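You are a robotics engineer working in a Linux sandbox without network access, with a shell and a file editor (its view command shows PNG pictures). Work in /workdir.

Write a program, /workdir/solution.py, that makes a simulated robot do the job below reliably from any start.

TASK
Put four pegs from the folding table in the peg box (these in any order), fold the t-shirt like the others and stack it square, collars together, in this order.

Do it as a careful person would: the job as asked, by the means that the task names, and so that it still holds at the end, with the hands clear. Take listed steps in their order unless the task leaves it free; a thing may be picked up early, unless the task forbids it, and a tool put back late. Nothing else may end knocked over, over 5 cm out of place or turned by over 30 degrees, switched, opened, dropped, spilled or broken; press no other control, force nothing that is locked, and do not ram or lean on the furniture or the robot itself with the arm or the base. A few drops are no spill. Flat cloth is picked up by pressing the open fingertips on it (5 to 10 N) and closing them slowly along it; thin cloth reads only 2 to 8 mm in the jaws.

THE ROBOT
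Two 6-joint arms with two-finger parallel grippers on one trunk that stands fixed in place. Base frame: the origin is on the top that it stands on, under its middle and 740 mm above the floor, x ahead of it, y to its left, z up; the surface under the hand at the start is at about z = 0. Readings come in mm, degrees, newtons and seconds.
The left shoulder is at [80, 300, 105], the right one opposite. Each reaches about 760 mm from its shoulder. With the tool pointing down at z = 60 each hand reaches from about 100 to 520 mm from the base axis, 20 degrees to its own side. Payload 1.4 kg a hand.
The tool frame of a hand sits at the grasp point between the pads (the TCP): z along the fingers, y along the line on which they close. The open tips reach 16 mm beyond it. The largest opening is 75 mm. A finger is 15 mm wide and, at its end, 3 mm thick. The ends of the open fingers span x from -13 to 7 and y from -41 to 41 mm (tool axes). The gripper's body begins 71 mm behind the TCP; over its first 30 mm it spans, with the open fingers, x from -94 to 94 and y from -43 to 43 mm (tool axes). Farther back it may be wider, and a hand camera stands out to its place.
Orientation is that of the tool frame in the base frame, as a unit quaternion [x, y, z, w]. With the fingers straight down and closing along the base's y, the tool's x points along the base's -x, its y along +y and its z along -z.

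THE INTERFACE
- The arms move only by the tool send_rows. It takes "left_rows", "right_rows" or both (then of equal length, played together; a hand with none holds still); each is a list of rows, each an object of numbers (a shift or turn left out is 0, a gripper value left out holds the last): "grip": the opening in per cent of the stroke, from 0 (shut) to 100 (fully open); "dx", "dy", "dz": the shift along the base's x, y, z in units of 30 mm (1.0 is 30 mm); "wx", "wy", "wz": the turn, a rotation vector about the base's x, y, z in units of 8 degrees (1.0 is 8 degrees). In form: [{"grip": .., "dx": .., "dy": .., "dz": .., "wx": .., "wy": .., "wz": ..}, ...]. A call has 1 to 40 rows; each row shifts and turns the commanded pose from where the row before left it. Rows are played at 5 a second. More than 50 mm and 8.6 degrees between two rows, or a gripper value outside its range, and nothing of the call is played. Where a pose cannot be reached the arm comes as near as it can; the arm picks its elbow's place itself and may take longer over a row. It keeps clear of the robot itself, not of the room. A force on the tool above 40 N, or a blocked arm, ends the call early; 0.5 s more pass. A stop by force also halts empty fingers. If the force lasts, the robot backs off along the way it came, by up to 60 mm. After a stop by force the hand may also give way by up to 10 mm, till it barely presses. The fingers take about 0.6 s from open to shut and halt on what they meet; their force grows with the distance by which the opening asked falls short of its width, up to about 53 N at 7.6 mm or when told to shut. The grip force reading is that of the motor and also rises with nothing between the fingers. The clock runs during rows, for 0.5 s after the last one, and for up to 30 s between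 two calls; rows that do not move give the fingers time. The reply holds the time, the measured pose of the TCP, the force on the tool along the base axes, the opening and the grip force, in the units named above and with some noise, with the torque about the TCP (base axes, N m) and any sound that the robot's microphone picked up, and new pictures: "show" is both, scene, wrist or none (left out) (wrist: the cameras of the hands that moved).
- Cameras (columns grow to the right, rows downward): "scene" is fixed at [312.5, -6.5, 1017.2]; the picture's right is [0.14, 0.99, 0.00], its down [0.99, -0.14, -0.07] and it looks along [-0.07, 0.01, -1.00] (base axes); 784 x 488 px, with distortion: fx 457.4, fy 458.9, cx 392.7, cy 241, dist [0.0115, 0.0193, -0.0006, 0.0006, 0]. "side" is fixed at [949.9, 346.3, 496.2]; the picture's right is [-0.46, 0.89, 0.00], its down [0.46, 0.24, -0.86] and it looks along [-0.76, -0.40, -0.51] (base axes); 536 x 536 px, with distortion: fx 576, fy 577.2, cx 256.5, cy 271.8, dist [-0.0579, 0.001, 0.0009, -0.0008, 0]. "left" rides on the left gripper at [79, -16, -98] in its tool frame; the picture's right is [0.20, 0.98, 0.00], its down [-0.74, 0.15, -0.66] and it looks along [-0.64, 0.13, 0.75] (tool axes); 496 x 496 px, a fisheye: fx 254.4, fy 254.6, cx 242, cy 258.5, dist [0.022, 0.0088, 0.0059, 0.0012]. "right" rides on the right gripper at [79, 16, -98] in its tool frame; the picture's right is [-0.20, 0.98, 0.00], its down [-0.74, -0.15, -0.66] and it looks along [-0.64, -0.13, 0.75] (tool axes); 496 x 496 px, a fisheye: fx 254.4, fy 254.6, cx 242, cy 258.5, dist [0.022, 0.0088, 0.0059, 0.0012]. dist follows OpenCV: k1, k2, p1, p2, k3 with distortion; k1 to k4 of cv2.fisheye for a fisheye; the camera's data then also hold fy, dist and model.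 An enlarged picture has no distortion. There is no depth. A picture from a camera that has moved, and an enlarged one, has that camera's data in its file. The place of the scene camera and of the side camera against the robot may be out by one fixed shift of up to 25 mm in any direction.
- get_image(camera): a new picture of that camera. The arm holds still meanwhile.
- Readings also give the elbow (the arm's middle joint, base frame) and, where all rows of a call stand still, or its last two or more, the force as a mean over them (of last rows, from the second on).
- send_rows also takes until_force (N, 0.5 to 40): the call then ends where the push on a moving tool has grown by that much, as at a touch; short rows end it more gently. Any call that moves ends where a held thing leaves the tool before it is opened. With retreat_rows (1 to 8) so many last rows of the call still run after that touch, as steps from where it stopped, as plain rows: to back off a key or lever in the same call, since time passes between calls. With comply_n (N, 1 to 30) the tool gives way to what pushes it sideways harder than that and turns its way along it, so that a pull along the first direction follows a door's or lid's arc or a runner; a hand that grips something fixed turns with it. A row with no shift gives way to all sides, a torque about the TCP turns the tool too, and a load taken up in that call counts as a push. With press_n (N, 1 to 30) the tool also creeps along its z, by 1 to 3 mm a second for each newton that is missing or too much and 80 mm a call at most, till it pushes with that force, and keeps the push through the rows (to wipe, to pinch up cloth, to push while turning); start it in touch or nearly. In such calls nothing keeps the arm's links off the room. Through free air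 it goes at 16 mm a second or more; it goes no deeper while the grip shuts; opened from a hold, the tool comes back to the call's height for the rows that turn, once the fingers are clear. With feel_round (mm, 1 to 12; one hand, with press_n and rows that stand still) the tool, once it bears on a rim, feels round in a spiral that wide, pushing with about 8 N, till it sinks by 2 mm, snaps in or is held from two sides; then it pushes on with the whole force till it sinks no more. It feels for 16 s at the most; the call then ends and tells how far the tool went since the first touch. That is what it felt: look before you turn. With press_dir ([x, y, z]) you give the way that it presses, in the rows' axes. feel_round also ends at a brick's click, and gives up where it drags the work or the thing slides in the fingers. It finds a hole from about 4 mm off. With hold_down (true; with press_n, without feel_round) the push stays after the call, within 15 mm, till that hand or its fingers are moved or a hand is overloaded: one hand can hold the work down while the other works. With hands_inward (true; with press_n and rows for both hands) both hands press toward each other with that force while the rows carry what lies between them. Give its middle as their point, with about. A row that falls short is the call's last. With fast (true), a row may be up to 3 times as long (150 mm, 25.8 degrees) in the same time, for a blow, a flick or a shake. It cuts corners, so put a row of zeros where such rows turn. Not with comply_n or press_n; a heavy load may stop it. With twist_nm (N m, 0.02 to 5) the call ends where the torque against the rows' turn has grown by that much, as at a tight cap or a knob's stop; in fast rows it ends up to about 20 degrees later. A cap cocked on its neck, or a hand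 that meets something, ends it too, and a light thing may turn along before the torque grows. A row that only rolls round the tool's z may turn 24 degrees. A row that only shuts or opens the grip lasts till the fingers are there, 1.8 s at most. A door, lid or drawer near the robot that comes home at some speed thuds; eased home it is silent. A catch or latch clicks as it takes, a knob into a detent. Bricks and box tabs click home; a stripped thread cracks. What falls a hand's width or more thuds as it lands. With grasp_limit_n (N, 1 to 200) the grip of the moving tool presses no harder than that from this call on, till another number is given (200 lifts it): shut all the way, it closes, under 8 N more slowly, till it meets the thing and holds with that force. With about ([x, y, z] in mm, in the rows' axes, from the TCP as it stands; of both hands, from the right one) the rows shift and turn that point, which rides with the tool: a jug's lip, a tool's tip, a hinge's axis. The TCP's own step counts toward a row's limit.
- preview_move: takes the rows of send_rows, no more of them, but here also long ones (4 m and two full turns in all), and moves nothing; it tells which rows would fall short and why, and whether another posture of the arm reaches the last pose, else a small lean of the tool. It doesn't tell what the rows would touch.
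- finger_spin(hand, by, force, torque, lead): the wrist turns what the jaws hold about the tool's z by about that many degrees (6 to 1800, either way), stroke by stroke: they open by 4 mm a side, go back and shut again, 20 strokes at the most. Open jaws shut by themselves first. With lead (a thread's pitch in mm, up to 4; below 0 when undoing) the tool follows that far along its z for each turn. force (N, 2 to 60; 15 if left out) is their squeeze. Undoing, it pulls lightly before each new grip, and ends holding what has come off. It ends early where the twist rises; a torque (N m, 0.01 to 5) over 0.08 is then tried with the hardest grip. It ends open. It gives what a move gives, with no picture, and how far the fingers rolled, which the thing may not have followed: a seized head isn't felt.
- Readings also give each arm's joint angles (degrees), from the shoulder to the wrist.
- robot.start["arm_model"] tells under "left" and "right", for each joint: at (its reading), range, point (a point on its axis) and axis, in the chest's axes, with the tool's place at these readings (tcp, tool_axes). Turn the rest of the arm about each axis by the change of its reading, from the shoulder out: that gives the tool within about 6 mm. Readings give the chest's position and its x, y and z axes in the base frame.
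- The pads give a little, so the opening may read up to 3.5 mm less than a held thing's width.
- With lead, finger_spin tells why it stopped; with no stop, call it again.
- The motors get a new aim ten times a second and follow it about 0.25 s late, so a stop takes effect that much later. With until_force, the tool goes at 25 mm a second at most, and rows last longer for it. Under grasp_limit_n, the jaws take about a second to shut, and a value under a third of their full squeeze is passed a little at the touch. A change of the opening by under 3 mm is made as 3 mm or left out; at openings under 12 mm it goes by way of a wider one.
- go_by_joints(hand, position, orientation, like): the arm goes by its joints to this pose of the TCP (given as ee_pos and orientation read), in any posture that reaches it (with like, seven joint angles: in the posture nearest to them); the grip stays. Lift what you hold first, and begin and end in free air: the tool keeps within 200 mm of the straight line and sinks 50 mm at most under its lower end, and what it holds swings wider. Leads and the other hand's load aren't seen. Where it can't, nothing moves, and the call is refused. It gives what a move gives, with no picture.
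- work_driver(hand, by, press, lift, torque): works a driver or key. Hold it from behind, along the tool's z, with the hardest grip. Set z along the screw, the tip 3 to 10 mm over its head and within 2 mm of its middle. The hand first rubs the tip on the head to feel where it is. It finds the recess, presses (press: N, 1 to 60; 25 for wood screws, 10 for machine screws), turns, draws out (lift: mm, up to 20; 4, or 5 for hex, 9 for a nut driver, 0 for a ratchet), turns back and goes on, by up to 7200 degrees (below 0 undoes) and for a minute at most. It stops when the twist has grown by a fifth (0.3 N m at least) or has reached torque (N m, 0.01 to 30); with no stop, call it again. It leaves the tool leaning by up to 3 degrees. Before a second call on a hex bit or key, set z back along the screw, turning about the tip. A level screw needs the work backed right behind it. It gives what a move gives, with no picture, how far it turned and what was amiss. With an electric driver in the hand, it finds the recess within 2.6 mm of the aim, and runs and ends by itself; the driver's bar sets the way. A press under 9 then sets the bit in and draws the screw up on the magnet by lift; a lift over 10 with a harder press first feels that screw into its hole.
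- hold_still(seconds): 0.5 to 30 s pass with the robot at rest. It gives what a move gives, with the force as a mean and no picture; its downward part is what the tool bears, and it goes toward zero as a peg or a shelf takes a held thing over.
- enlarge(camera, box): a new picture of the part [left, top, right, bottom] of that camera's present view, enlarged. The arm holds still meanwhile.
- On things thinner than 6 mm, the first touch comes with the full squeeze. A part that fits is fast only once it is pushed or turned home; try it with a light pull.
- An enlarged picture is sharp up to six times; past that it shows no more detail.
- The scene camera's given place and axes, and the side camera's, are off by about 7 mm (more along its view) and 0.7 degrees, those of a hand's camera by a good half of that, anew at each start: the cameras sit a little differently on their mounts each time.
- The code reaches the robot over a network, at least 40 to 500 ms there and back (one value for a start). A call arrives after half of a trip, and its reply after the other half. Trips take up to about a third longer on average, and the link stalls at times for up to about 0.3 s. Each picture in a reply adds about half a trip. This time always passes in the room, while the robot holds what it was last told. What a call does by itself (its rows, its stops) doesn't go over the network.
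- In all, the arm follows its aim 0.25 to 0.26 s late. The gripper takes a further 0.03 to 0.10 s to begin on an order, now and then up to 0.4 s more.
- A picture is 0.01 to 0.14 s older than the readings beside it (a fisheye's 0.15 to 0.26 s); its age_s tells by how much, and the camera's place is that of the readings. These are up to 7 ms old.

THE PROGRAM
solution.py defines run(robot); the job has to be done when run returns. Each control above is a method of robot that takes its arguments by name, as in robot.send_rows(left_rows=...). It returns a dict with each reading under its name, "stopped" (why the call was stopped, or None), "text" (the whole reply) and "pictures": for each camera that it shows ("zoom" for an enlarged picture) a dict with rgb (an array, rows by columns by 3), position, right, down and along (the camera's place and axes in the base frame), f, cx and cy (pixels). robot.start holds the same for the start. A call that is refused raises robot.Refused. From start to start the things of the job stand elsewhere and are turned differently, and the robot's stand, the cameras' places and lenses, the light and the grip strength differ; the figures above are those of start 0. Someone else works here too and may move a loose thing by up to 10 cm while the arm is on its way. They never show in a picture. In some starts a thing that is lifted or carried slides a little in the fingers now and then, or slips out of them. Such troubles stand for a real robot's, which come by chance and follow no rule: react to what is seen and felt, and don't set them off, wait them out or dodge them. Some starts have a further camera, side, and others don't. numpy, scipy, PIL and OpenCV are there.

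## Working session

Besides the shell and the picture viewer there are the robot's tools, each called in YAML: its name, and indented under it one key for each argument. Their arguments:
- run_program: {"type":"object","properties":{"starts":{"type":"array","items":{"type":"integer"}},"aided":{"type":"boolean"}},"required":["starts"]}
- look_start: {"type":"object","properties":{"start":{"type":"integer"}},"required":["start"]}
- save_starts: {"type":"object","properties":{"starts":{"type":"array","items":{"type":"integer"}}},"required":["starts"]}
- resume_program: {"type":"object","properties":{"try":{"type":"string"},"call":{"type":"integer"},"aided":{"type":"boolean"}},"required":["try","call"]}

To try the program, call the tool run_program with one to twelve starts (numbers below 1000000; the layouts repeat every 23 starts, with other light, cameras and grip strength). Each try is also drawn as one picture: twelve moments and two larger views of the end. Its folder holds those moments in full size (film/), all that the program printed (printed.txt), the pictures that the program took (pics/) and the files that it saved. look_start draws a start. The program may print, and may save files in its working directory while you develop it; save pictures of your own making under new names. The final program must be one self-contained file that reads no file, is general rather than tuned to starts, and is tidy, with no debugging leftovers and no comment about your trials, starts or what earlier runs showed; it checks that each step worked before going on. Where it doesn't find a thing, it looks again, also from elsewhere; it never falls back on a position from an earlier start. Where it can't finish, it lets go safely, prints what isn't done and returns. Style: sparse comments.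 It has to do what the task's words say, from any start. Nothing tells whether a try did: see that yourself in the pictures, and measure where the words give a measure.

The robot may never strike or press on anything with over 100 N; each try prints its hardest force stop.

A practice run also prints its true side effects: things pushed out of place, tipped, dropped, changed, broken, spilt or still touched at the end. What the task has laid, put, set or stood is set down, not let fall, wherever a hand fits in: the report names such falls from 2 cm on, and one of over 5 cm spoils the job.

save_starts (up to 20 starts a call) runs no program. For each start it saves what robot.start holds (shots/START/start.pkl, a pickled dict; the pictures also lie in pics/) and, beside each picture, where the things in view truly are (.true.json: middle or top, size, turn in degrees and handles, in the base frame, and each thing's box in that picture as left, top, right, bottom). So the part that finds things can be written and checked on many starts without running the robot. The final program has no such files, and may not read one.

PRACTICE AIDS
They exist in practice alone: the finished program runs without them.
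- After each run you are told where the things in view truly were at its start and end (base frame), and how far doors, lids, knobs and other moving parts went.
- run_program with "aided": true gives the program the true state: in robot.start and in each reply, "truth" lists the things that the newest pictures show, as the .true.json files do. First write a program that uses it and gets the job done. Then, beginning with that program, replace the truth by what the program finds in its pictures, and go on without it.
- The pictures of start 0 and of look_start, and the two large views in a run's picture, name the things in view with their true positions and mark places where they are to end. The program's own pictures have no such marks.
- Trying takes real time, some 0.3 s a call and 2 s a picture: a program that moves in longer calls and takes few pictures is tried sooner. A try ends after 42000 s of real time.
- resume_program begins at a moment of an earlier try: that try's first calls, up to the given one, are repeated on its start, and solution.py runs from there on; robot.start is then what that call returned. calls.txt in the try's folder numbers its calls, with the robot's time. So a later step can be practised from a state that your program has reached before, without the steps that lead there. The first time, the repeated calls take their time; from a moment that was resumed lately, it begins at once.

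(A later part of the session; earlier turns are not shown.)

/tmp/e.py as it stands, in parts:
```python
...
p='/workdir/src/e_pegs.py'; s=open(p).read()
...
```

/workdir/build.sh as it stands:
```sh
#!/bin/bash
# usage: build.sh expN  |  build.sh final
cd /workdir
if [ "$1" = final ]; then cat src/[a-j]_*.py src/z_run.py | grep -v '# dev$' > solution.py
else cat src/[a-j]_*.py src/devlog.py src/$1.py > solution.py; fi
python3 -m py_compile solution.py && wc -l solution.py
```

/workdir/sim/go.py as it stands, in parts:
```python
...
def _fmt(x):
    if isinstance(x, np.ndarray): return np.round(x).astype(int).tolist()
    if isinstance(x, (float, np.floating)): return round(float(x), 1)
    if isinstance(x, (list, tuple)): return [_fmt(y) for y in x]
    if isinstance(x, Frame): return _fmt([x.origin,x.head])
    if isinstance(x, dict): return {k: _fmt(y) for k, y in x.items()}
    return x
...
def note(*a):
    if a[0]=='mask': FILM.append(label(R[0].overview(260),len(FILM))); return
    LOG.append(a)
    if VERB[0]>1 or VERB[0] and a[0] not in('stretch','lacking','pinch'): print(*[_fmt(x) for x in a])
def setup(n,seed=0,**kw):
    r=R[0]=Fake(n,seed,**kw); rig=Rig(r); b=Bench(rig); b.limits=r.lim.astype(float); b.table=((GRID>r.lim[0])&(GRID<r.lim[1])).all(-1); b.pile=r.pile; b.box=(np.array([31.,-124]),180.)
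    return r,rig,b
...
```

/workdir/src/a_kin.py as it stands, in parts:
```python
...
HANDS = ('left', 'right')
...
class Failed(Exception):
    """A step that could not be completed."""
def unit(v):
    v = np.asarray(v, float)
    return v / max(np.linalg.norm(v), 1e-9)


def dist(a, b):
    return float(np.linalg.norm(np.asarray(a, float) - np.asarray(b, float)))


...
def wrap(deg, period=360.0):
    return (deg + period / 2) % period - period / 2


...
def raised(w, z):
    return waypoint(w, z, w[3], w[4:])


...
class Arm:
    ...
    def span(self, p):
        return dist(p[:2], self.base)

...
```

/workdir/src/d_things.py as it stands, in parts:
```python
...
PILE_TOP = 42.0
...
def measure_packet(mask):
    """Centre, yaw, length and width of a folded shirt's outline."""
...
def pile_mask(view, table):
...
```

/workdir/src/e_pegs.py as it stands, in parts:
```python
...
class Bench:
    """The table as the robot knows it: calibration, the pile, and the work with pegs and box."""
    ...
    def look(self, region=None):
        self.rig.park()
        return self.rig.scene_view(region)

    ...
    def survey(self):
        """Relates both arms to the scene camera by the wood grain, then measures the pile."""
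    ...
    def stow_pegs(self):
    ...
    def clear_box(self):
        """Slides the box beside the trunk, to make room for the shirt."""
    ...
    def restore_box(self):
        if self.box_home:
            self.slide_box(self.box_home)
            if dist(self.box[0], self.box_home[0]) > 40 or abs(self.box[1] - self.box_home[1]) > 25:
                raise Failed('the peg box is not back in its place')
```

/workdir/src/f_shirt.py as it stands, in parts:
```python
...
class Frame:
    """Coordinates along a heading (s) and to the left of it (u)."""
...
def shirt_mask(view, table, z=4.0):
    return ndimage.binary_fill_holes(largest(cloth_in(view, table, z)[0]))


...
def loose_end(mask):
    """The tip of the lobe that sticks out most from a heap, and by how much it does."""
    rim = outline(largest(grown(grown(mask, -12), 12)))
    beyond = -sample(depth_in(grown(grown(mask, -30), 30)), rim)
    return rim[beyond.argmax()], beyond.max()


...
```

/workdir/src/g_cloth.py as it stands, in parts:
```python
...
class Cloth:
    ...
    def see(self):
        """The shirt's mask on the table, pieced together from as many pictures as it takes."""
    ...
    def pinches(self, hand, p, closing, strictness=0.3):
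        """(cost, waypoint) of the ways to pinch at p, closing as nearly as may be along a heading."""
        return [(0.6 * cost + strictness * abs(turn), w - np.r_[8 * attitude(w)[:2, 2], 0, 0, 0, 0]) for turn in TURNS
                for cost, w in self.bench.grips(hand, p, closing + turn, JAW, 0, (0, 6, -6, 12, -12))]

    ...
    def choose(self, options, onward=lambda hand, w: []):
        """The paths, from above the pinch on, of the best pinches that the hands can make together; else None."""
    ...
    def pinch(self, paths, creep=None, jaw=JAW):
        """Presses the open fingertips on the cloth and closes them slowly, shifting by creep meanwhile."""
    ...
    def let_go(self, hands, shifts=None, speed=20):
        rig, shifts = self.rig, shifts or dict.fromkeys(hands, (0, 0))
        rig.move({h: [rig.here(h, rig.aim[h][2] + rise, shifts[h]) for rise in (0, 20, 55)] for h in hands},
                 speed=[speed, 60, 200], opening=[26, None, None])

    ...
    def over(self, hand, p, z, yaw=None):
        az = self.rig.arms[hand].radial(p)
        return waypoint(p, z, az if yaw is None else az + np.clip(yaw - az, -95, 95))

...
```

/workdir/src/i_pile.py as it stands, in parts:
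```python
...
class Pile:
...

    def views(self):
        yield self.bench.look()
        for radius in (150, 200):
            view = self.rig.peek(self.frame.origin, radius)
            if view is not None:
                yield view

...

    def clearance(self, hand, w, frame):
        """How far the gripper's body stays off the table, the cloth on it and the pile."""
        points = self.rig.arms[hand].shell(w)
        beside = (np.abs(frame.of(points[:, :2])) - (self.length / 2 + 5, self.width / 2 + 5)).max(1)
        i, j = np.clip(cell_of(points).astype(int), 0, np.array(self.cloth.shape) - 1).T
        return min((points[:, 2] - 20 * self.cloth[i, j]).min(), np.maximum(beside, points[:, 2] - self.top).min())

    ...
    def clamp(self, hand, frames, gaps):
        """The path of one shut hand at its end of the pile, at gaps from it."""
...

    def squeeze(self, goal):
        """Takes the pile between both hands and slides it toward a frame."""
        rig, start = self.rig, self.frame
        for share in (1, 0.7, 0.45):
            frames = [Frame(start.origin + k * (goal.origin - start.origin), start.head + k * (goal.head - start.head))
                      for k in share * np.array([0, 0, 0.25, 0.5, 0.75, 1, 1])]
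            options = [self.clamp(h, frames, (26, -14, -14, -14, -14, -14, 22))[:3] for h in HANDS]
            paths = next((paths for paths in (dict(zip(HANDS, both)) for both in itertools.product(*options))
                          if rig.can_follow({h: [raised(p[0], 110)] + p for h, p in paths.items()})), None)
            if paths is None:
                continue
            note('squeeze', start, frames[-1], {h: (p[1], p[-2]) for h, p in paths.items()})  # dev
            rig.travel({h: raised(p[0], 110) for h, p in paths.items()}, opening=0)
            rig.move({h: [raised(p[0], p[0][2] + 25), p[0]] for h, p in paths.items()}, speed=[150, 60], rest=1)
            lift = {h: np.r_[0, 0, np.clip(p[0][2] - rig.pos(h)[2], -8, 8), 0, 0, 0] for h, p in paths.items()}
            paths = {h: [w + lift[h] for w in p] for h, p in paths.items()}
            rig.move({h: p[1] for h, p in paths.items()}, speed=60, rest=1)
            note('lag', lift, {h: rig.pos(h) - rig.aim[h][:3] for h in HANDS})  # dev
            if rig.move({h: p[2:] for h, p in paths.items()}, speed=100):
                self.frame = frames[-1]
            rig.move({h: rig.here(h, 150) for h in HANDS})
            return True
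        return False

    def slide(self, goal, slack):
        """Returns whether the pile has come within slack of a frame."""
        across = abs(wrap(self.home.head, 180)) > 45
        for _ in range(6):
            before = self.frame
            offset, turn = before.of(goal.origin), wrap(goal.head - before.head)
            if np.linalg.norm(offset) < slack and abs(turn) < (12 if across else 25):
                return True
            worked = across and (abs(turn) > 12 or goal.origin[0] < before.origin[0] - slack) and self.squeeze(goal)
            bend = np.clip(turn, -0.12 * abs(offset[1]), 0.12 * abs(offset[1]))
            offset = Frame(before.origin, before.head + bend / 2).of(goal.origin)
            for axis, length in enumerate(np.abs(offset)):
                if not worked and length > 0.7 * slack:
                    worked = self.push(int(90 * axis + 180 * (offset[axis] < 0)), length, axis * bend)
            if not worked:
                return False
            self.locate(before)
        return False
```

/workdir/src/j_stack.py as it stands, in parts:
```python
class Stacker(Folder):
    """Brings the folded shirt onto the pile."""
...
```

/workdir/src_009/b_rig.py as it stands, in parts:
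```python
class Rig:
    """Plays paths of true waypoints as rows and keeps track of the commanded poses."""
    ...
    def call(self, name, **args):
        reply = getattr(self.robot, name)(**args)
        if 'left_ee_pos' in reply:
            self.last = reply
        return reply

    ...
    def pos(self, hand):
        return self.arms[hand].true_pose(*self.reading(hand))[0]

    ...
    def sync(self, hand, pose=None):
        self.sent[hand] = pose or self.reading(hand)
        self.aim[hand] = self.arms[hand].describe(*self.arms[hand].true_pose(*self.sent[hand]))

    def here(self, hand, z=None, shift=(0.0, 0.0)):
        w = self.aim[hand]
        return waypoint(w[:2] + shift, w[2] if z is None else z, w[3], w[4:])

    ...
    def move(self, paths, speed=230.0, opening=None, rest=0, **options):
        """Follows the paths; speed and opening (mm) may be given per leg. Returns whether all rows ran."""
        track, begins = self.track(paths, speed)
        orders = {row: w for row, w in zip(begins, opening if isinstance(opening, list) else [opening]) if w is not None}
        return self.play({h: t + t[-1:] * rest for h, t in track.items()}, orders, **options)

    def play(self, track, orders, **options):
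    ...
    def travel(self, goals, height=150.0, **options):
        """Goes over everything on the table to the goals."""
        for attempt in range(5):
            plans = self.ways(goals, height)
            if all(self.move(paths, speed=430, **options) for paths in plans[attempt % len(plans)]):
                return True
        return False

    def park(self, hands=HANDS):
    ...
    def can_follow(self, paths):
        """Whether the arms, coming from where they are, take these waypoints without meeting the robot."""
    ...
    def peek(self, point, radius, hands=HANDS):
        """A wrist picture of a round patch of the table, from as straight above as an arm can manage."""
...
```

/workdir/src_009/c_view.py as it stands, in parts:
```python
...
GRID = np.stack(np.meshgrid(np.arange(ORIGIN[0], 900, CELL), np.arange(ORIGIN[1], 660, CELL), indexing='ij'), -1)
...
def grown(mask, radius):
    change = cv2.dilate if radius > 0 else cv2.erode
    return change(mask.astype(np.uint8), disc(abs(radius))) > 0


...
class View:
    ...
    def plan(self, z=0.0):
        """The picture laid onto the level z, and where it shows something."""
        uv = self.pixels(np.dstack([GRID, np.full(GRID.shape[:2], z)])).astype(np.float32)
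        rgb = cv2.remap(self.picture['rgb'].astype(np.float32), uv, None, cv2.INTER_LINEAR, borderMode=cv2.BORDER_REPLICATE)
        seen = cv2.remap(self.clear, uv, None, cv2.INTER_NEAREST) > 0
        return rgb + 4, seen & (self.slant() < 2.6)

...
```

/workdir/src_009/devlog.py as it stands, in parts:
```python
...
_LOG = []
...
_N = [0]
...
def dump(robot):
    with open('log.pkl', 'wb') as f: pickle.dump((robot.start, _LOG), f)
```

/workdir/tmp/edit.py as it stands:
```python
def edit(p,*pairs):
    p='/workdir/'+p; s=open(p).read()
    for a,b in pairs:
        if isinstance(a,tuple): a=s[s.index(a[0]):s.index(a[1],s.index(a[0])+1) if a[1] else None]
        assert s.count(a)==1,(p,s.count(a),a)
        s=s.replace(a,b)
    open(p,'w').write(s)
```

View /workdir/tmp/a.png

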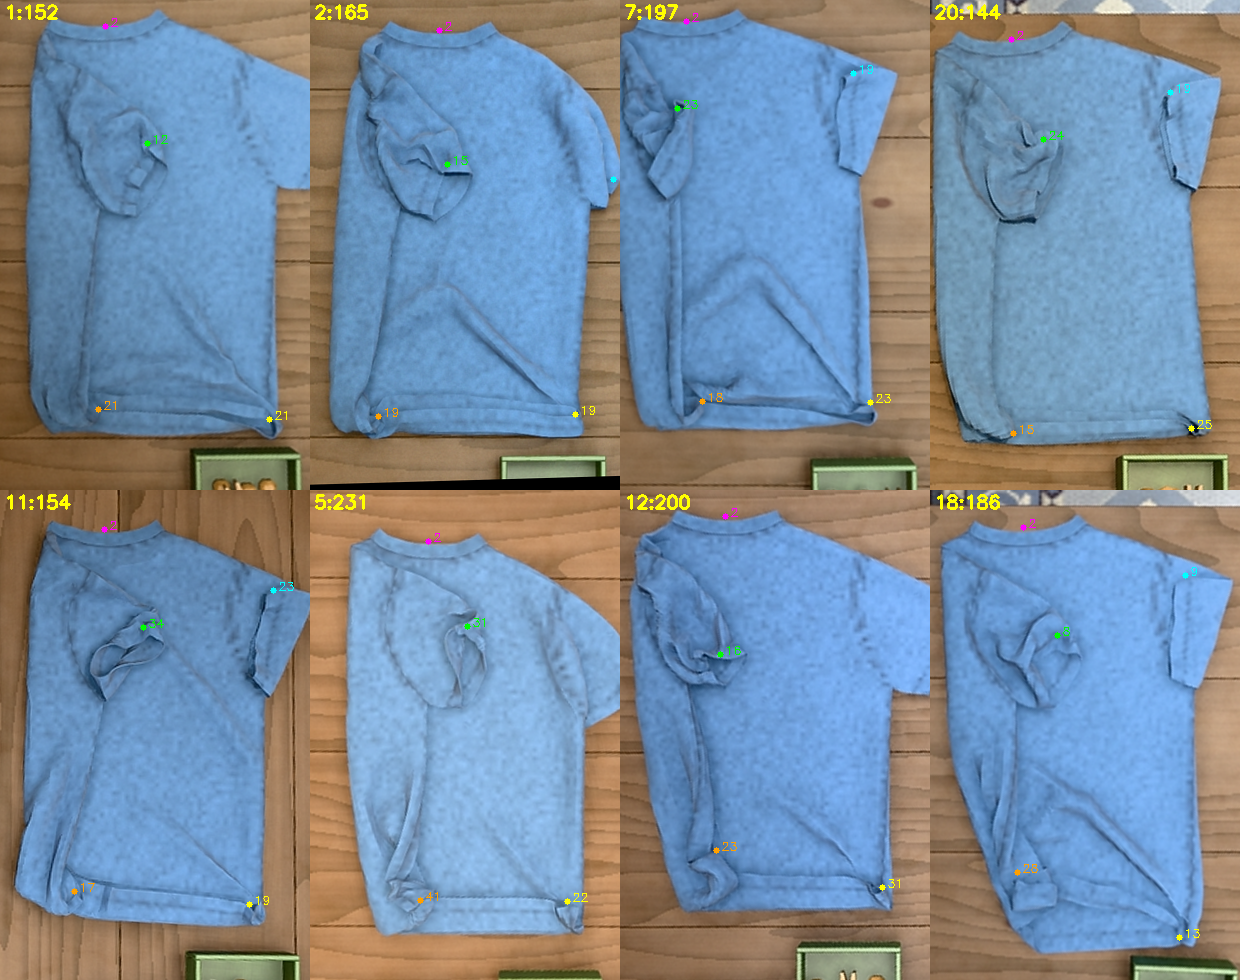

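```bash
cd /workdir && cat src/d_things.py && sed -n 1,140p src/e_pegs.py
```

```text
BOX = (140.0, 100.0, 40.0)
PILE_TOP = 42.0


def tints(view, z, table=None):
    """Brightness, redness and blueness against the table's wood, and where they are known."""
    rgb, seen = view.plan(z)
    if table is not None:
        seen &= table
    r, g, b = cv2.split(np.log(rgb))
    shades = np.stack([g, r - g, b - g])
    wood = seen & (r > g + 0.1) & (g > b) & (np.abs(GRID - (330, 0)) < 330).all(-1)
    level = np.median(shades[:, wood], 1) if wood.sum() > 200 else (4.7, 0.35, -0.4)
    return (*(shades - np.reshape(level, (3, 1, 1))), seen)


def find_table(views):
    """The table top as [[x0, y0], [x1, y1]]; sides out of view are left open."""
    wood, seen = np.zeros((2, *GRID.shape[:2]), bool)
    for view in views:
        _, red, blue, shown = tints(view, 0.0)
        red, blue = (cv2.GaussianBlur(c, (0, 0), 1.5) for c in (red, blue))
        shown &= ~seen & (view.slant() < 1.6)
        wood |= shown & np.where(blue < -0.3, (red > 0.02) & (red < 0.3), (np.abs(red + 0.25 * blue) < 0.07) & (blue < 0.4))
        seen |= shown
    limits = np.zeros((2, 2))
    for axis, strips in ((0, (-240, -80, 80, 240)), (1, (180, 300, 420, 540, 610))):
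        bands = [seen & (np.abs(GRID[..., 1 - axis] - strip) < 35) for strip in strips]
        counts = np.array([band.sum(1 - axis) for band in bands])
        share = (np.array([(wood & band).sum(1 - axis) for band in bands]) / np.maximum(counts, 20)).max(0)
        share = np.where((counts > 20).sum(0) > 2, share - 0.6, 0.001)
        middle = int(cell_of((330, 0))[axis])
        limits[0, axis] = ORIGIN[axis] + CELL * (middle - np.argmax(np.cumsum(share[middle::-1])))
        limits[1, axis] = ORIGIN[axis] + CELL * (middle + np.argmax(np.cumsum(share[middle:])))
    return limits


def find_box(view, table, guess=None):
    """Centre and yaw of the green box, from its outline."""
    bright, red, blue, seen = tints(view, BOX[2] / 2, grown(table, 30))
    rgb = view.plan(BOX[2] / 2)[0]
    green = seen & (red < -0.3) & (rgb[..., 1] > 1.14 * rgb[..., 2]) & (rgb[..., 1] > 0.97 * rgb[..., 0])
    green = grown(grown(green, -2), 2)
    green &= largest(grown(green, 16), green)
    if green.sum() < 700:
        return None
    cells = np.argwhere(green)
    hull = cv2.convexHull(place_of(cells).astype(np.float32))[:, 0]
    gain = np.where(filled(hull), 1.0, -1.0 * seen).astype(np.float32)
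    rows = np.cumsum(gain, 1)

    def loss(x):
        corners = rectangle(x[:2], x[2], *BOX[:2]) - view.place[:2]
        scales = (view.place[2] - BOX[2] / 2) / (view.place[2] - np.array([0, BOX[2]]))
        outline = cv2.convexHull((view.place[:2] + np.vstack([corners * s for s in scales])).astype(np.float32), clockwise=True)[:, 0]
        ring = np.linspace(outline, np.roll(outline, -1, 0), 41).transpose(1, 0, 2)
        return float((sample(rows, (ring[:, 1:] + ring[:, :-1]) / 2 - (0, CELL / 2)) * np.diff(ring[..., 0])).sum()) * -1

    centre, _, yaw = cv2.minAreaRect(hull)
    starts = [np.r_[centre, yaw + turn] for turn in (0, 45, 90, 135)] + ([np.r_[guess[0], guess[1]]] if guess else [])
    fits = [optimize.minimize(loss, x, method='Nelder-Mead', options=dict(
        initial_simplex=np.vstack([x, x + 10 * np.eye(3)]), xatol=0.3, fatol=5)) for x in starts]
    best = min(fits, key=lambda fit: fit.fun).x
    return best[:2], best[2] if guess is None else guess[1] + wrap(best[2] - guess[1], 180)


def find_pegs(view, table):
    """(centre, yaw) of the pale bars of a peg's size."""
    bright, red, blue, seen = tints(view, 13.0, table)
    smooth = cv2.GaussianBlur(bright, (0, 0), 0.7)
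    ground = cv2.medianBlur(np.clip(128 + 80 * smooth, 0, 255).astype(np.uint8), 31)
    contrast = np.where(seen & (np.abs(red + 0.08) < 0.25) & (blue < 0.5), smooth - (ground - 128.0) / 80, 0)
    labels, count = ndimage.label(grown(grown(contrast > 0.14, 4), -4))
    bare = (np.abs(red) < 0.14) & (np.abs(blue) < 0.45) & (np.abs(bright) < 0.6)
    pegs = []
    for index, window in enumerate(ndimage.find_objects(labels), 1):
        blob = labels[window] == index
        if not 80 < blob.sum() < 900:
            continue
        peak = np.percentile(contrast[window][blob], 85)
        points = GRID[window][blob & (contrast[window] > 0.5 * peak)]
        if peak < 0.22 or len(points) < 50:
            continue
        axis = np.linalg.eigh(np.cov(points.T))[1][:, 1]
        frame = np.array([axis, (-axis[1], axis[0])])
        low, high = np.percentile(points @ frame.T, (0.5, 99.5), axis=0)
        centre = (low + high) / 2 @ frame
        ring = filled(rectangle(centre, heading(axis), 130, 70)) & ~filled(rectangle(centre, heading(axis), 100, 40)) & seen
        if 62 < (high - low)[0] < 98 and 7 < (high - low)[1] < 26 and bare[ring].sum() > 0.45 * ring.sum():
            pegs.append((centre, heading(axis)))
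    return pegs


def measure_packet(mask):
    """Centre, yaw, length and width of a folded shirt's outline."""
    points = GRID[mask]
    _, (a, b), yaw = cv2.minAreaRect(points.astype(np.float32))
    yaw += 0 if a > b else 90
    for _ in range(3):
        along, across = points @ way(yaw), points @ way(yaw + 90)
        stations = along.min() + np.ptp(along) * np.linspace(0.2, 0.8, 9)
        middles = [(c.max() + c.min()) / 2 for c in (across[np.abs(along - s) < 7] for s in stations)]
        yaw += math.degrees(np.polyfit(stations, middles, 1)[0])
    frame = np.array([way(yaw), way(yaw + 90)])
    low, high = np.percentile(points @ frame.T, (0.03, 99.97), axis=0)
    return (low + high) / 2 @ frame, yaw, *(high - low + CELL)


def pile_mask(view, table):
    bright, red, blue, seen = tints(view, PILE_TOP - 8)
    rgb = view.plan(PILE_TOP - 8)[0]
    warm = seen & (rgb[..., 0] > 1.03 * rgb[..., 1]) & (rgb[..., 1] > 1.15 * rgb[..., 2]) & (red > -0.36)
    yellow = np.where(warm, 0.2 * np.clip(bright, -1, 0.6) - red - 0.4 * np.maximum(blue, -1), 0).astype(np.float32)
    broad = cv2.GaussianBlur(yellow * table, (0, 0), 14)
    mask = (cv2.GaussianBlur(yellow, (0, 0), 0.8) > max(0.1, 0.5 * broad.max())) & grown(table, 40)
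    core = np.maximum(broad - 0.6 * broad.max(), 0)
    shades = cv2.GaussianBlur(np.dstack([red, np.maximum(blue, -0.8), bright]), (0, 0), 0.8)
    for refine in (True, True, False):
        mask = largest(grown(grown(ndimage.binary_fill_holes(grown(grown(mask, 4), -4)), -6), 6), core)
        if not refine or mask.sum() < 1500:
            break
        hull = filled(cv2.convexHull(GRID[mask].astype(np.float32))[:, 0])
        inside, outside = shades[grown(hull, -6) & warm], shades[grown(hull, 50) & ~grown(hull, 20) & warm & table]
        if min(len(inside), len(outside)) > 200:
            levels = np.median(inside, 0), np.median(outside, 0)
            axis = np.linalg.solve(np.cov(inside.T) + np.cov(outside.T) + np.diag([1e-4, 1e-3, 0.03]), levels[0] - levels[1])
            mask = warm & grown(hull, 35) & ((shades - sum(levels) / 2) @ axis > 0)
    return mask, bright, seen


def find_pile(view, table):
    """Centre, heading of the collar end, length and width of the pile's top shirt; None if it is cut off."""
    mask, bright, seen = pile_mask(view, table)
    if mask.sum() < 5000 or (grown(mask, 6) & ~seen).sum() > 60:
        return None
    centre, yaw, length, width = measure_packet(mask)
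    notch = filled(cv2.convexHull(GRID[mask].astype(np.float32))[:, 0]) & ~mask
    relief = np.abs(cv2.GaussianBlur(bright, (0, 0), 1.5) - cv2.GaussianBlur(bright, (0, 0), 5)) * grown(mask, -22)
    ends = [filled(rectangle(centre + s * way(yaw) * (length / 2 - 45), yaw, 90, 110)) for s in (1, -1)]
    votes = sum((cue[ends[0]].sum() - cue[ends[1]].sum()) / (cue[ends[0] | ends[1]].sum() + floor) for cue, floor in ((notch, 60), (relief, 1)))
    return centre, yaw + (0 if votes > 0 else 180), length, width


SURVEY_POSES = ((230, 100, -50), (420, 130, 30), (330, 240, -10), (330, -110, -100), (490, 110, -85), (210, -50, -45),
                (300, 40, -70), (380, 200, -60), (260, 160, -100))
PEG_SLOTS = ((23, 0, 7), (-23, 0, 7), (0, 0, 9), (0, 28, 23))
SEARCH_SPOTS = ((300, -200), (300, 200), (500, 0), (200, 0), (500, -350), (500, 350), (250, -450), (680, -100))


class Bench:
    """The table as the robot knows it: calibration, the pile, and the work with pegs and box."""

    def __init__(self, rig):
        self.rig = rig
        self.limits = self.table = None
        self.pile = None
        self.box = self.box_home = None

    def look(self, region=None):
        self.rig.park()
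        return self.rig.scene_view(region)

    def headroom(self, hand, w):
        """How far the gripper's body stays off the box and the pile."""
        points, gaps = self.rig.arms[hand].shell(w), []
        for centre, yaw, length, width, top in ((*self.box, *BOX), (*self.pile, PILE_TOP)):
            beside = np.abs((points[:, :2] - centre) @ rot_z(yaw)[:2, :2]) - (length / 2, width / 2)
            gaps.append(np.c_[beside, points[:, 2] - top].max(1).min())
        return min(gaps)

    def survey(self):
        """Relates both arms to the scene camera by the wood grain, then measures the pile."""
        rig = self.rig
        scene = self.look()
        self.mark_table([scene])
        reference, known = scene.grain()
        shots, glances = [], []
        for hand in HANDS:
            matched = 0
            for i, (x, y, yaw) in enumerate(SURVEY_POSES):
                if i >= 6 and matched >= 4:
                    break
                rig.travel({hand: waypoint((x, y * SIDE[hand]), 160, yaw * SIDE[hand])}, opening=0, rest=1)
                glances.append((hand, rig.reading(hand), rig.wrist_view(hand)))
                matches = match_grain(glances[-1][2], reference, known & self.table)
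                note('grain', hand, i, None if matches is None else len(matches[0]))  # dev
                if matches is not None:
                    shots.append((*glances[-1], matches))
                    matched += 1
            rig.park()
        rig.scene_error = adjust(scene, shots, rig.arms, rig.homes)
        note('calibration', rig.scene_error, rig.arms['left'].errors, rig.arms['right'].errors)  # dev
        for hand in HANDS:
            rig.sync(hand, rig.sent[hand])
        views = [scene.moved(rig.scene_error)] + [view.on_arm(rig.arms[h], *reading) for h, reading, view in glances]
        self.mark_table(views)
        self.measure_pile(views)

    def mark_table(self, views):
        self.limits = find_table(views)
        self.table = ((GRID > self.limits[0]) & (GRID < self.limits[1])).all(-1)
        note('table', self.limits.ravel())  # dev

    def measure_pile(self, views):
        masks = [pile_mask(view, self.table)[0] for view in views]
        spots = [GRID[m].mean(0) for m in sorted(masks, key=lambda m: abs(m.sum() - 10000))[:2] if m.sum() > 400]
        for spot in spots + [np.array(s, float) for s in SEARCH_SPOTS]:
            for radius in (150, 180, 210):
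                view = self.rig.peek(spot, radius)
                if view is None:
                    break
                pile = find_pile(view, self.table)
                note('pile', spot, pile)  # dev
                if pile and dist(pile[0], spot) < 45 and 150 < pile[3] < pile[2] < 300:
                    self.pile = pile
                    return
                mask = pile_mask(view, self.table)[0]
                if mask.sum() < 1500:
                    break
                spot = GRID[mask].mean(0)

    def search(self, finder):
        """What a finder makes of the scene picture or, failing that, of wrist pictures round the table."""
        found = finder(self.look())
        for spot in SEARCH_SPOTS:
            if found or not sample(self.table, np.array([spot], float))[0]:
                continue
            view = self.rig.peek(np.array(spot, float), 170)
            found = view and finder(view)
        return found

    def locate_box(self, guess=None):
        box = self.search(lambda view: find_box(view, self.table, guess))
        if not box:
            raise Failed('the peg box was not found')
        return box

    def loose_pegs(self, view, box):
        taken = filled(rectangle(*box, *BOX[:2])) | ~grown(self.table, -30)
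        for arm in self.rig.arms.values():
            taken |= filled(rectangle(arm.base + (0, 130 * arm.side), 0, 130, 380))
        if self.pile:
            taken |= grown(filled(rectangle(*self.pile)), 12)
        return [peg for peg in find_pegs(view, self.table) if sample(taken, peg[0][None])[0] < 0.5]

    def stow_pegs(self):
        stowed, tries, box = 0, [], None
        for _ in range(14):
            view = self.look()
            box = find_box(view, self.table, box) or self.locate_box()
            pegs = self.loose_pegs(view, box)
            note('pegs', stowed, box, pegs)  # dev
            if not pegs and stowed >= 4:
                return
            pegs = pegs or self.search(lambda v: self.loose_pegs(v, box))
            if not pegs:
                break
            peg = min(pegs, key=lambda p: dist(p[0], box[0]) + 500 * sum(dist(p[0], t) < 20 for t in tries))
            earlier = sum(dist(peg[0], t) < 20 for t in tries)
            tries.append(peg[0])
            stowed += self.stow(peg, box, PEG_SLOTS[min(stowed, 3)], view, earlier)
        if stowed < 4:
            raise Failed(f'only {stowed} of the four pegs are in the box')

    def grips(self, hand, p, closing, opening, height, tilts=(0,)):
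        """(cost, waypoint) of the ways to stand the fingertips at a height over p, closing along a heading."""
        arm, found = self.rig.arms[hand], []
        for yaw, lean, tilt in itertools.product(arm.yaws(p, closing), range(-36, 37, 6), tilts):
            w = waypoint(p, 0, yaw, lean * way(yaw) + tilt * way(yaw + 90))
            w[2] = height + tip_drop(w, opening)
            if arm.margin(w) > 4 and arm.margin(raised(w, w[2] + 25)) > 2:
                found.append((abs(lean) + 2.5 * abs(tilt) + 0.03 * abs(yaw - arm.radial(p)) + 0.01 * arm.span(p), w))
        return sorted(found, key=lambda option: option[0])

    def carried(self, hand, pick, start, goal, rise):
        """Waypoints that bring a thing, held at pick, from the pose start to the pose goal or its half turn."""
        arm, found = self.rig.arms[hand], []
        for turn in wrap(goal[1] - start[1], 180) + np.array([0, -180, 180]):
            w = raised(moved(pick, start, (goal[0], start[1] + turn)), pick[2] + rise)
            if abs(w[3] - arm.radial(w)) < 114 and arm.margin(w) > 4:
                found.append(w)
```

```bash
cd /workdir && sed -n 140,300p src/e_pegs.py; awk '/CHECKPOINT heap/{exit} 1' runs/010_start0/log.txt | grep -v '^  #' | cut -c1-130 | head -50
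```

```text
                found.append(w)
        return found

    def plan_peg(self, peg, goals, skip):
        """Hand, pick and place for the first of the goals that the arms can serve."""
        refused = set()
        for (goal, rise), shift in itertools.product(goals, (0, 24, -24)):
            picks = [(cost, hand, pick) for hand in HANDS for cost, pick in
                     self.grips(hand, peg[0] + shift * way(peg[1]), peg[1] + 90, 36, 2, (0, 7, -7, 14, -14))]
            options = [(cost + 0.02 * abs(place[3] - pick[3]), hand, pick, place) for cost, hand, pick in picks
                       if (hand, *pick) not in refused for place in self.carried(hand, pick, peg, goal, rise)]
            options.sort(key=lambda option: option[0])
            for _, hand, pick, place in options[2 * skip:][:10]:
                inward = pick - np.r_[9 * unit(pick[:2] - self.rig.arms[hand].base), 4, 0, 0, 0]
                path = [raised(pick, 90), inward, pick, raised(pick, 90), raised(place, 90), place]
                if self.rig.can_follow({hand: path}):
                    return hand, pick, place, goal
                if not self.rig.can_follow({hand: path[:3]}):
                    refused.add((hand, *pick))
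        return None

    def stow(self, peg, box, slot, view, skip):
        """Brings a peg into the box, or to a free spot that both hands reach. Returns whether it is in the box."""
        rig = self.rig

        def seat(box):
            return box[0] + slot[0] * way(box[1] + 90), box[1] + slot[1]

        _, red, blue, seen = tints(view, 0.0, self.table)
        taken = ~seen | (np.abs(red) > 0.2)
        for centre, yaw in find_pegs(view, self.table):
            taken |= filled(rectangle(centre, yaw, 90, 30))
        room = ndimage.distance_transform_edt(~grown(grown(taken, -3), 3)) * CELL
        free = GRID.reshape(-1, 2)[np.argmax(np.minimum(room, 90) - 0.15 * np.linalg.norm(GRID - (280, 0), axis=-1))]
        goals = [(seat(box), slot[2])] + [((free, yaw), 1) for yaw in (0, 60, 120)]
        plan = self.plan_peg(peg, goals, skip) or self.plan_peg(peg, goals, 0)
        note('plan', plan)  # dev
        if plan is None:
            return False
        hand, pick, place, goal = plan
        to_box = goal is goals[0][0]
        rig.travel({hand: raised(pick, 85)}, opening=38, rest=1)
        others = [p[0] for p in find_pegs(view, self.table) if dist(p[0], peg[0]) > 5]
        close = [p[0] - peg[0] for p in find_pegs(rig.wrist_view(hand), self.table)
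                 if dist(p[0], peg[0]) < 130 and all(dist(p[0], other) > 20 for other in others)]
        note('hover', close)  # dev
        if close and min(map(np.linalg.norm, close)) > 14 and not skip:
            return False
        rig.move({hand: raised(pick, 45)}, speed=150)
        rig.move({hand: raised(pick, pick[2] - 7)}, speed=45, rest=1)
        note('touch', rig.pos(hand) - pick[:3])  # dev
        if rig.pos(hand)[2] > pick[2] + 9:
            rig.move({hand: raised(pick, 85)})
            return False
        rig.move({hand: raised(pick, rig.pos(hand)[2] + 1)}, speed=45)
        rig.jaws(hand, 0)
        if not 8 < rig.width(hand) < 24:
            rig.jaws(hand, 38)
            return False
        heap = grown(shirt_mask(view, self.table, 50.0), 60)
        way_over = np.array(rig.arms[hand].route(pick, place, 0))[:, :2]
        height = 145 if sample(heap, np.linspace(way_over[:-1], way_over[1:], 6)).any() else 85
        rig.move({hand: rig.arms[hand].route(pick, place, height) + [raised(place, 85)]}, rest=1)
        if to_box and rig.width(hand) > 8:
            now = find_box(rig.wrist_view(hand), self.table, box)
            note('box', now and (now[0] - box[0], wrap(now[1] - box[1], 180)))  # dev
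            if now and (dist(now[0], box[0]) > 9 or abs(wrap(now[1] - box[1], 180)) > 8):
                box = self.locate_box()
                options = self.carried(hand, pick, peg, seat(box), slot[2])
                to_box = bool(options)
                place = options[0] if options else raised(pick, pick[2] + 1)
                rig.travel({hand: raised(place, 85)}, rest=1)
        if rig.width(hand) < 8:
            return False
        rig.move({hand: raised(place, 62)}, speed=120)
        seated = rig.move({hand: place}, speed=50, rest=1)
        held, sunk = rig.width(hand), rig.pos(hand)[2] - place[2]
        note('place', seated, held, sunk)  # dev
        rig.jaws(hand, held + 7)
        rig.move({hand: rig.here(hand, 80)}, speed=150)
        return to_box and held > 8

    def plan_drag(self, stations):
        """Hand and waypoints that drag the box by a wall through poses (centre, yaw)."""
        box, options = self.box, []
        for hand, side in itertools.product(HANDS, (0, 90, 180, 270)):
            arm = self.rig.arms[hand]
            wall = box[0] + way(box[1] + side) * (BOX[side % 180 // 90] / 2 - 4)
            for cost, pick in self.grips(hand, wall, box[1] + side, 8, 24, (0, 6, -6)):
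                path = [pick] + [moved(pick, box, station) for station in stations]
                if all(arm.margin(w) > 4 and abs(w[3] - arm.radial(w)) < 114 for w in path):
                    crowding = max(0, 6 - arm.room(arm.sweep([raised(pick, 95)] + path + [raised(path[-1], 95)])))
                    options.append((cost + 10 * (side % 180 > 0) + 4 * crowding, hand, path))
        options.sort(key=lambda option: option[0])
        for _, hand, path in options[:20]:
            if self.rig.can_follow({hand: [raised(path[0], 95)] + path + [raised(path[-1], 95)]}):
                return hand, path, stations[-1]
        return None

    def drag_box(self, hand, path, goal):
        rig = self.rig
        rig.park([OTHER[hand]])
        rig.travel({hand: raised(path[0], 95)}, opening=32, rest=1)
        if not self.box_stands(hand):
            return
        outward = unit(path[0][:2] - self.box[0])
        for offset in (0, 10, -10):
            pick = path[0] + np.r_[offset * outward, 0, 0, 0, 0]
            rig.move({hand: [raised(pick, 72), pick]}, speed=70, rest=1)
            note('wall', offset, rig.pos(hand) - pick[:3])  # dev
            if rig.pos(hand)[2] < pick[2] + 9:
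                rig.jaws(hand, 0, grasp_limit_n=25)
                if 2 < rig.width(hand) < 15 and rig.move({hand: path[1:]}, speed=130, rest=1):
                    self.box = goal
                rig.jaws(hand, 22, grasp_limit_n=200)
                break
            rig.move({hand: raised(pick, 72)})
        rig.move({hand: rig.here(hand, 95)}, speed=150, rest=1)
        self.box_stands(hand)

    def box_stands(self, hand):
        """Whether the box is where it is thought to be; if not, its pose is put right."""
        now = find_box(self.rig.wrist_view(hand), self.table, self.box) or self.locate_box(self.box)
        note('box', now, self.box)  # dev
        if dist(now[0], self.box[0]) < 15 and abs(now[1] - self.box[1]) < 10:
            return True
        self.box = now
        return False

    def slide_box(self, goal):
        """Brings the box to a pose; near the trunk it goes straight in and out."""
        for _ in range(6):
            centre, yaw = self.box
            note('slide', self.box, goal)  # dev
            if dist(centre, goal[0]) < 18 and abs(yaw - goal[1]) < 10:
                return
            leave = enter = []
            if dist(centre, goal[0]) > 45:
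                leave = [(np.array([190.0, centre[1]]), yaw)] if centre[0] < 170 else []
                enter = [(goal[0] + (140, 0), goal[1])] if goal[0][0] < 100 else []
            halfway = np.array([280.0, (centre[1] + goal[0][1]) / 2]), (yaw + goal[1]) / 2
            plan = self.plan_drag(leave + enter + [goal]) or self.plan_drag(leave + [halfway])
            if plan is None:
                return
            self.drag_box(*plan)

    def clear_box(self):
        """Slides the box beside the trunk, to make room for the shirt."""
        self.box = self.box_home = self.locate_box()
        x = max(self.limits[0, 0], -45) + BOX[0] / 2 + 6
        for side in math.copysign(1, self.box[0][1]) * np.array([1, -1]):
            self.slide_box((np.array([x, 124 * side]), self.box[1] - wrap(self.box[1], 180)))
            if self.box[0][0] < 70:
                return
        raise Failed('the peg box could not be moved out of the way')

    def restore_box(self):
        if self.box_home:
            self.slide_box(self.box_home)
            if dist(self.box[0], self.box_home[0]) > 40 or abs(self.box[1] - self.box_home[1]) > 25:
                raise Failed('the peg box is not back in its place')
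table [-52.0, -382.0, 666.0, 658.0]
grain left 0 152
grain left 1 117
grain left 2 154
grain left 3 140
grain left 4 115
grain left 5 140
grain right 0 201
grain right 1 131
grain right 2 126
grain right 3 119
grain right 4 114
grain right 5 190
calibration [10.9, 10.2, -8.1, 0.5, 1.1, 0.3] [-0.1, 0.1, 0.9, 0.3, -1.7, 0.7, 0.7, 0.0, -0.0, -4.9, -2.2, 0.5, 0.2, -0.3, 0.1, 5.
table [-60.0, -360.0, 652.0, 658.0]
pile [455.8, 350.3] [[458.6, 350.5], 175.1, 222.83, 185.64]
pegs 0 [[346.6, -200.8], 113.73] [[[140.0, -235.7], 92.91], [[186.4, 29.8], 141.98], [[554.2, -68.7], 140.33], [[578.3, 160.0], 10
plan ['left', [138.8, -211.8, 19.1, -87.1, 0.9, -18.0], [280.0, -40.0, 20.1, 0.0, 18.0, -0.0], [[304.0, -40.0], 0]]
hover [[3.1, -1.1]]
touch [-3.3, -0.5, 35.0]
pegs 0 [[346.6, -200.9], 113.79] [[[140.0, -235.7], 92.78], [[186.0, 30.1], 141.97], [[554.2, -68.7], 140.33], [[578.4, 159.8], 10
plan ['right', [554.2, -68.7, 18.5, -39.7, 27.7, -23.0], [325.6, -210.2, 25.5, -66.2, 14.5, -32.9], [[325.6, -210.2], 113.79]]
hover [[-0.9, -0.2], [72.7, -59.4]]
touch [-2.0, -0.5, -4.6]
box [[2.6, -1.0], 0.37]
place True 15.0 2.58
pegs 1 [[343.1, -202.0], 114.41] [[[140.0, -235.7], 92.78], [[186.0, 30.2], 142.0], [[578.0, 160.0], 108.59]]
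plan ['right', [186.0, 30.2, 18.0, 142.0, -0.0, 0.0], [364.1, -192.5, 25.0, 114.4, 0.0, 0.0], [[364.1, -192.5], 114.41]]
hover [[-1.6, 1.6]]
touch [-1.2, 1.0, 3.4]
box [[-1.2, -1.0], 0.36]
place True 15.3 1.6
pegs 2 [[343.1, -202.1], 114.17] [[[140.0, -235.8], 92.77], [[578.1, 160.0], 108.74]]
plan ['left', [578.1, 160.0, 18.9, -71.3, 9.6, -28.4], [343.1, -202.1, 27.9, -65.8, 12.3, -27.4], [[343.1, -202.1], 114.17]]
hover [[-2.1, 4.0]]
touch [-2.7, -2.7, -5.2]
box [[-3.5, 2.2], 0.79]
place True 15.0 2.63
pegs 3 [[342.9, -202.1], 114.34] [[[140.0, -235.8], 92.77]]
plan ['right', [138.8, -211.8, 20.9, 92.8, -6.7, -6.3], [361.9, -216.7, 43.9, -37.7, -0.5, 9.2], [[342.9, -202.1], 142.34]]
hover [[1.5, 4.6]]
touch [-0.0, 2.1, 3.1]
box [[-0.9, 1.3], -0.66]
place True 15.3 2.73
pegs 4 [[343.1, -202.2], 114.24] []
slide [[343.1, -202.1], 114.65] [[31.0, -124.0], 180.0]
box [[342.7, -201.9], 114.49] [[343.1, -202.1], 114.65]
wall 0 [0.2, 0.6, 1.7]
box [[26.8, -118.6], 181.12] [[31.0, -124.0], 180.0]
slide [[31.0, -124.0], 180.0] [[31.0, -124.0], 180.0]
```

```bash
cd /workdir && rm -rf src_010 && cp -r src src_010 && python3 - <<'E'
import sys; sys.path.insert(0,'tmp')
from edit import edit
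edit('src/i_pile.py',
(("    def views(self):","    def clearance("),'''    def mask(self, view):
        table = self.bench.table
        mask = pile_mask(view, table)[0]
        if self.top == PILE_TOP:
            return mask
        blue = shirt_mask(view, table, PILE_TOP + 4)
        return blue | mask if (grown(blue, 6) & mask).any() and (mask & ~grown(blue, 60)).sum() < 50 else blue

    def locate(self, before=None):
        """Measures where the pile lies, given where it is expected and where it was."""
        loaded, known = self.top > PILE_TOP, [self.frame, before or self.frame]
        spots = [known[0].origin, known[1].origin, self.home.origin]
        view = self.bench.look()
        for radius in (150, 200, 170, 220, 170, 220, 0):
            mask = self.mask(view) if view else None
            if view and mask.sum() > 6000 and (grown(mask, 6) & ~view.plan(PILE_TOP)[1]).sum() < 60:
                centre, yaw, length, width = measure_packet(mask)
                note('pile at', centre, yaw, length, width, self.frame)  # dev
                if dist((length, width), (self.length, self.width)) < (60 if loaded else 18):
                    guess = min(known, key=lambda frame: dist(frame.origin, centre)).head
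                    self.frame = Frame(centre, guess + wrap(yaw - guess, 90 if loaded else 180))
                    self.bench.pile = centre, self.frame.head + 180, self.length, self.width
                    return
            if radius:
                spots = [GRID[mask].mean(0)] + spots if view and mask.sum() > 2500 else spots
                view = self.rig.peek(spots[0], radius)
                spots = spots[1:] + spots[:1]
        raise Failed('the pile was lost from sight')

'''),
(("    def squeeze(self, goal):","    def slide("),'''    def squeeze(self, goal):
        """Takes the pile between both hands and slides it toward a frame."""
        rig, start = self.rig, self.frame
        force, mode, delay = self.style
        for share in (1, 0.7, 0.45):
            frames = [Frame(start.origin + k * (goal.origin - start.origin), start.head + k ** delay * (goal.head - start.head))
                      for k in share * np.array([0, 0, 0.25, 0.5, 0.75, 1, 1])]
            options = [self.clamp(h, frames, (24, 0, 0, 0, 0, 0, 20))[:3] for h in HANDS]
            for both in itertools.product(*options):
                paths = {h: [w + np.r_[(0 < i < 6) * (6 + (mode == 0) * force * (rig.arms[h].span(w) / 450) ** 2)
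                                       * unit(other[i][:2] - w[:2]), 0, 0, 0, 0] for i, w in enumerate(path)]
                         for h, path, other in zip(HANDS, both, both[::-1])}
                if rig.can_follow({h: [raised(p[0], 110)] + p for h, p in paths.items()}):
                    break
            else:
                continue
            note('squeeze', self.style, start, frames[-1], {h: (p[1], p[-2]) for h, p in paths.items()})  # dev
            rig.travel({h: raised(p[0], 110) for h, p in paths.items()}, opening=0)
            rig.move({h: [raised(p[0], p[0][2] + 25), p[0]] for h, p in paths.items()}, speed=[150, 60], rest=1)
            lift = {h: np.r_[0, 0, np.clip(p[0][2] - rig.pos(h)[2], -8, 8), 0, 0, 0] for h, p in paths.items()}
            paths = {h: [w + lift[h] for w in p] for h, p in paths.items()}
            rig.move({h: p[1] for h, p in paths.items()}, speed=60, rest=2)
            note('lag', lift, {h: rig.pos(h) - rig.aim[h][:3] for h in HANDS})  # dev
            self.snap()  # dev
            if mode:
                try:
                    track, _ = rig.track({h: p[2:6] for h, p in paths.items()}, 100)
                    done = rig.play({h: [rig.aim[h]] * 8 + t for h, t in track.items()}, {}, hands_inward=True, press_n=force)
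                except rig.robot.Refused as e:
                    note('refused', e)
                    done = False
                note('lag', {h: rig.pos(h) - rig.aim[h][:3] for h in HANDS}, rig.last['text'])  # dev
                for h in HANDS:
                    rig.sync(h)
            else:
                done = rig.move({h: p[2:6] for h, p in paths.items()}, speed=100, rest=2)
                note('lag', {h: rig.pos(h) - rig.aim[h][:3] for h in HANDS})  # dev
            self.snap()  # dev
            if done:
                self.frame = frames[-1]
                rig.move({h: p[6] for h, p in paths.items()}, speed=100)
            rig.move({h: rig.here(h, 150) for h in HANDS})
            return True
        return False

    def snap(self):  # dev
        self.rig.call('get_image', camera='side' if 'side' in self.rig.robot.start['pictures'] else 'scene')  # dev

'''))
E
cat > src/exp9.py <<'E'

def truth_now(rig):
    T={}
    for e in _LOG[::-1]:
        if e[0] in('get_image','enlarge'):
            for t in e[2].get('truth') or []: T.setdefault(t['name'],t)
            break
    return T
def record(c,tag):
    T=truth_now(c.rig)
    note('TRUTH',tag,_N[0],[(n[:10],t['centre'],t.get('yaw')) for n,t in T.items() if 'folded' in n])
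def run(robot):
    T0=time.time()
    try:
        rig=Rig(robot); B=Bench(rig); B.survey()
        try: B.stow_pegs(); B.clear_box()
        except Failed as e: note('FAILED',e); print(e)
        c=Stacker(B); P=c.pile
        m=c.see(); tip,_=loose_end(m); centre=GRID[m].mean(0)
        for hand in ('right','left'):
            paths=c.choose({hand:c.pinches(hand,centre+0.6*(tip-centre),0,0.1)})
            if paths: break
        c.pinch(paths); side=-np.sign(B.box[0][1])
        rig.move({hand:[c.over(hand,centre,200),c.over(hand,(200,0),200),c.over(hand,(190,0),60)]},300); c.let_go([hand]); rig.park()
        styles=[(12,0,1),(20,0,1),(10,1,1),(12,0,2),(7,0,1),(20,0,2)]
        k=int(robot.start['right_ee_pos'][2]*10)
        for cycle in range(3):
            P.style=styles[(k+cycle)%6]; P.locate(); record(c,'before')
            goal=Frame((500,20),-45); before=P.frame
            note('OUT',P.squeeze(goal)); P.locate(before); record(c,'out'); note('RESULT out',P.style,P.frame)
            if dist(P.frame.origin,before.origin)<80:
                if dist(P.frame.origin,P.home.origin)>40: break
                continue
            before=P.frame
            note('BACK',P.squeeze(P.home)); P.locate(before); record(c,'back'); note('RESULT back',P.style,P.frame,P.home)
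            if dist(P.frame.origin,P.home.origin)>50: break
        B.restore_box(); note('END',time.time()-T0)
    except Exception as e:
        import traceback; note(traceback.format_exc()); print(repr(e)[:100])
    finally: dump(robot)
E
./build.sh exp9 && cat tmp/dry2.py | head -40
```

```text
1912 solution.py
import sys,os; sys.path.insert(0,'/workdir/tmp')
from common import *
from scipy.spatial.transform import Rotation as Rot
import copy
class Fake:
    class Refused(Exception): pass
    def __init__(s,n):
        s.start=load(n); s.st={k:v for k,v in s.start.items() if k!='pictures'}; s.t=0
    def rep(s,**k): return dict(s.st,stopped=None,text='',pictures=k)
    def send_rows(s,**kw):
        for h in('left','right'):
            for r in kw.get(h+'_rows',[]):
                s.st[h+'_ee_pos']=np.array(s.st[h+'_ee_pos'])+30*np.array([r.get(k,0) for k in('dx','dy','dz')])
                s.st[h+'_orientation']=(Rot.from_rotvec(8*np.array([r.get(k,0) for k in('wx','wy','wz')]),degrees=True)*Rot.from_quat(s.st[h+'_orientation'])).as_quat()
                if 'grip' in r: s.st[h+'_width']=max(r['grip']*.75,10)
        return s.rep()
    def preview_move(s,**kw): return dict(text='ok')
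    def get_image(s,camera):
        p=dict(s.start['pictures'][camera])
        if camera!='scene':
            R0=Rot.from_quat(s.start[camera+'_orientation']).as_matrix(); R=Rot.from_quat(s.st[camera+'_orientation']).as_matrix()@R0.T
            p['position']=np.array(s.st[camera+'_ee_pos'])+R@(np.array(p['position'])-s.start[camera+'_ee_pos'])
            for k in('right','down','along'): p[k]=R@np.array(p[k])
            # render from scene picture
            v,u=np.indices((496,496)); a=(u-p['cx'])/p['f']; b=(v-p['cy'])/p['f']; r=np.hypot(a,b)+1e-9; t=r/(1+p['dist'][0]*r*r)
            d=np.stack([a/r*np.sin(t),b/r*np.sin(t),np.cos(t)],-1)@np.stack([p['right'],p['down'],p['along']])
            P=p['position']-d*p['position'][2]/np.minimum(d[...,2:],-1e-3)
            uv=project(s.start['pictures']['scene'],P).astype(np.float32)
            p['rgb']=cv2.remap(s.start['pictures']['scene']['rgb'],uv,None,cv2.INTER_LINEAR)
        return s.rep(**{camera:p})
    def enlarge(s,camera,box): return s.rep(zoom=s.start['pictures'][camera])
os.makedirs('/workdir/tmp/dry',exist_ok=True); os.chdir('/workdir/tmp/dry')
ns={}; exec(compile(open('/workdir/solution.py').read(),'solution.py','exec'),ns); ns['dump']=lambda r:None
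ns['run'](Fake(int(sys.argv[1])))
```

```bash
cd /workdir/sim && cat go.py | cut -c1-220 && cat > t11.py <<'E'
from go import *
from go import _fmt
VERB[0]=0
for n in eval(sys.argv[1]):
    r,rig,b=setup(n,1,heap='none')
    t=time.time(); c=Stacker(b); P=c.pile; P.snap=lambda:None
    for st in ((12,0,1),(20,0,2)):
        P.style=st; P.frame=P.home; LOG.clear(); a=P.squeeze(Frame((500,20),-45)); f=P.frame; b_=P.squeeze(P.home)
        print(n,st,a,_fmt(f),b_,_fmt(P.frame),round(time.time()-t))
E
python3 t11.py '(4,8,19)' > ../tmp/o1.txt 2>&1 & cd /workdir/sim; python3 t11.py '(10,11,22)' > ../tmp/o2.txt 2>&1; wait; cat ../tmp/o1.txt ../tmp/o2.txt
```

```text
import sys,glob,time,pickle; sys.path.insert(0,'/workdir/sim')
from fake import *
for f in sorted(glob.glob('/workdir/src/[a-j]_*.py')): exec(compile(open(f).read(),f,'exec'))
def _fmt(x):
    if isinstance(x, np.ndarray): return np.round(x).astype(int).tolist()
    if isinstance(x, (float, np.floating)): return round(float(x), 1)
    if isinstance(x, (list, tuple)): return [_fmt(y) for y in x]
    if isinstance(x, Frame): return _fmt([x.origin,x.head])
    if isinstance(x, dict): return {k: _fmt(y) for k, y in x.items()}
    return x
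FILM=[]; LOG=[]; R=[None]; VERB=[0]
def note(*a):
    if a[0]=='mask': FILM.append(label(R[0].overview(260),len(FILM))); return
    LOG.append(a)
    if VERB[0]>1 or VERB[0] and a[0] not in('stretch','lacking','pinch'): print(*[_fmt(x) for x in a])
def setup(n,seed=0,**kw):
    r=R[0]=Fake(n,seed,**kw); rig=Rig(r); b=Bench(rig); b.limits=r.lim.astype(float); b.table=((GRID>r.lim[0])&(GRID<r.lim[1])).all(-1); b.pile=r.pile; b.box=(np.array([31.,-124]),180.)
    return r,rig,b
def film(r,every=1,size=260,side=False,cols=7,crop=None):
    ims=[]; keep=r.c.p.copy()
    for t,p,hands in r.film[::every]:
        r.c.X[:,:3]=p; im=r.overview(size,side).copy(); k=size/860
        for h,q in hands.items():
            if not side: cv2.circle(im,(int(size*.55-q[1]*k),int(size*.5-(q[0]-400)*k)),3,(255,0,0),-1)
        if crop: im=im[int(size*crop[0]):int(size*crop[1]),int(size*crop[2]):int(size*crop[3])]
        ims.append(label(im,f'{t:.1f} '+' '.join(str(int(q[2])) for q in hands.values())))
    r.c.X[:,:3]=keep; sheet(ims,cols)
4 (12, 0, 1) True [[500, 20], -45.0] True [[681, -121], -110.0] 12
4 (20, 0, 2) True [[500, 20], -45.0] True [[681, -121], -110.0] 13
8 (12, 0, 1) True [[500, 20], -45.0] True [[710, -77], -120.0] 12
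8 (20, 0, 2) True [[500, 20], -45.0] True [[710, -77], -120.0] 13
19 (12, 0, 1) True [[500, 20], -45.0] True [[720, -133], -79.0] 12
19 (20, 0, 2) True [[500, 20], -45.0] True [[720, -133], -79.0] 13
10 (12, 0, 1) True [[500, 20], -45.0] True [[706, -101], -102.0] 12
10 (20, 0, 2) True [[500, 20], -45.0] True [[706, -101], -102.0] 13
11 (12, 0, 1) True [[500, 20], -45.0] True [[691, -65], -104.0] 12
11 (20, 0, 2) True [[500, 20], -45.0] True [[691, -65], -104.0] 13
22 (12, 0, 1) True [[500, 20], -45.0] True [[681, -71], -61.0] 12
22 (20, 0, 2) True [[500, 20], -45.0] True [[681, -71], -61.0] 13
```

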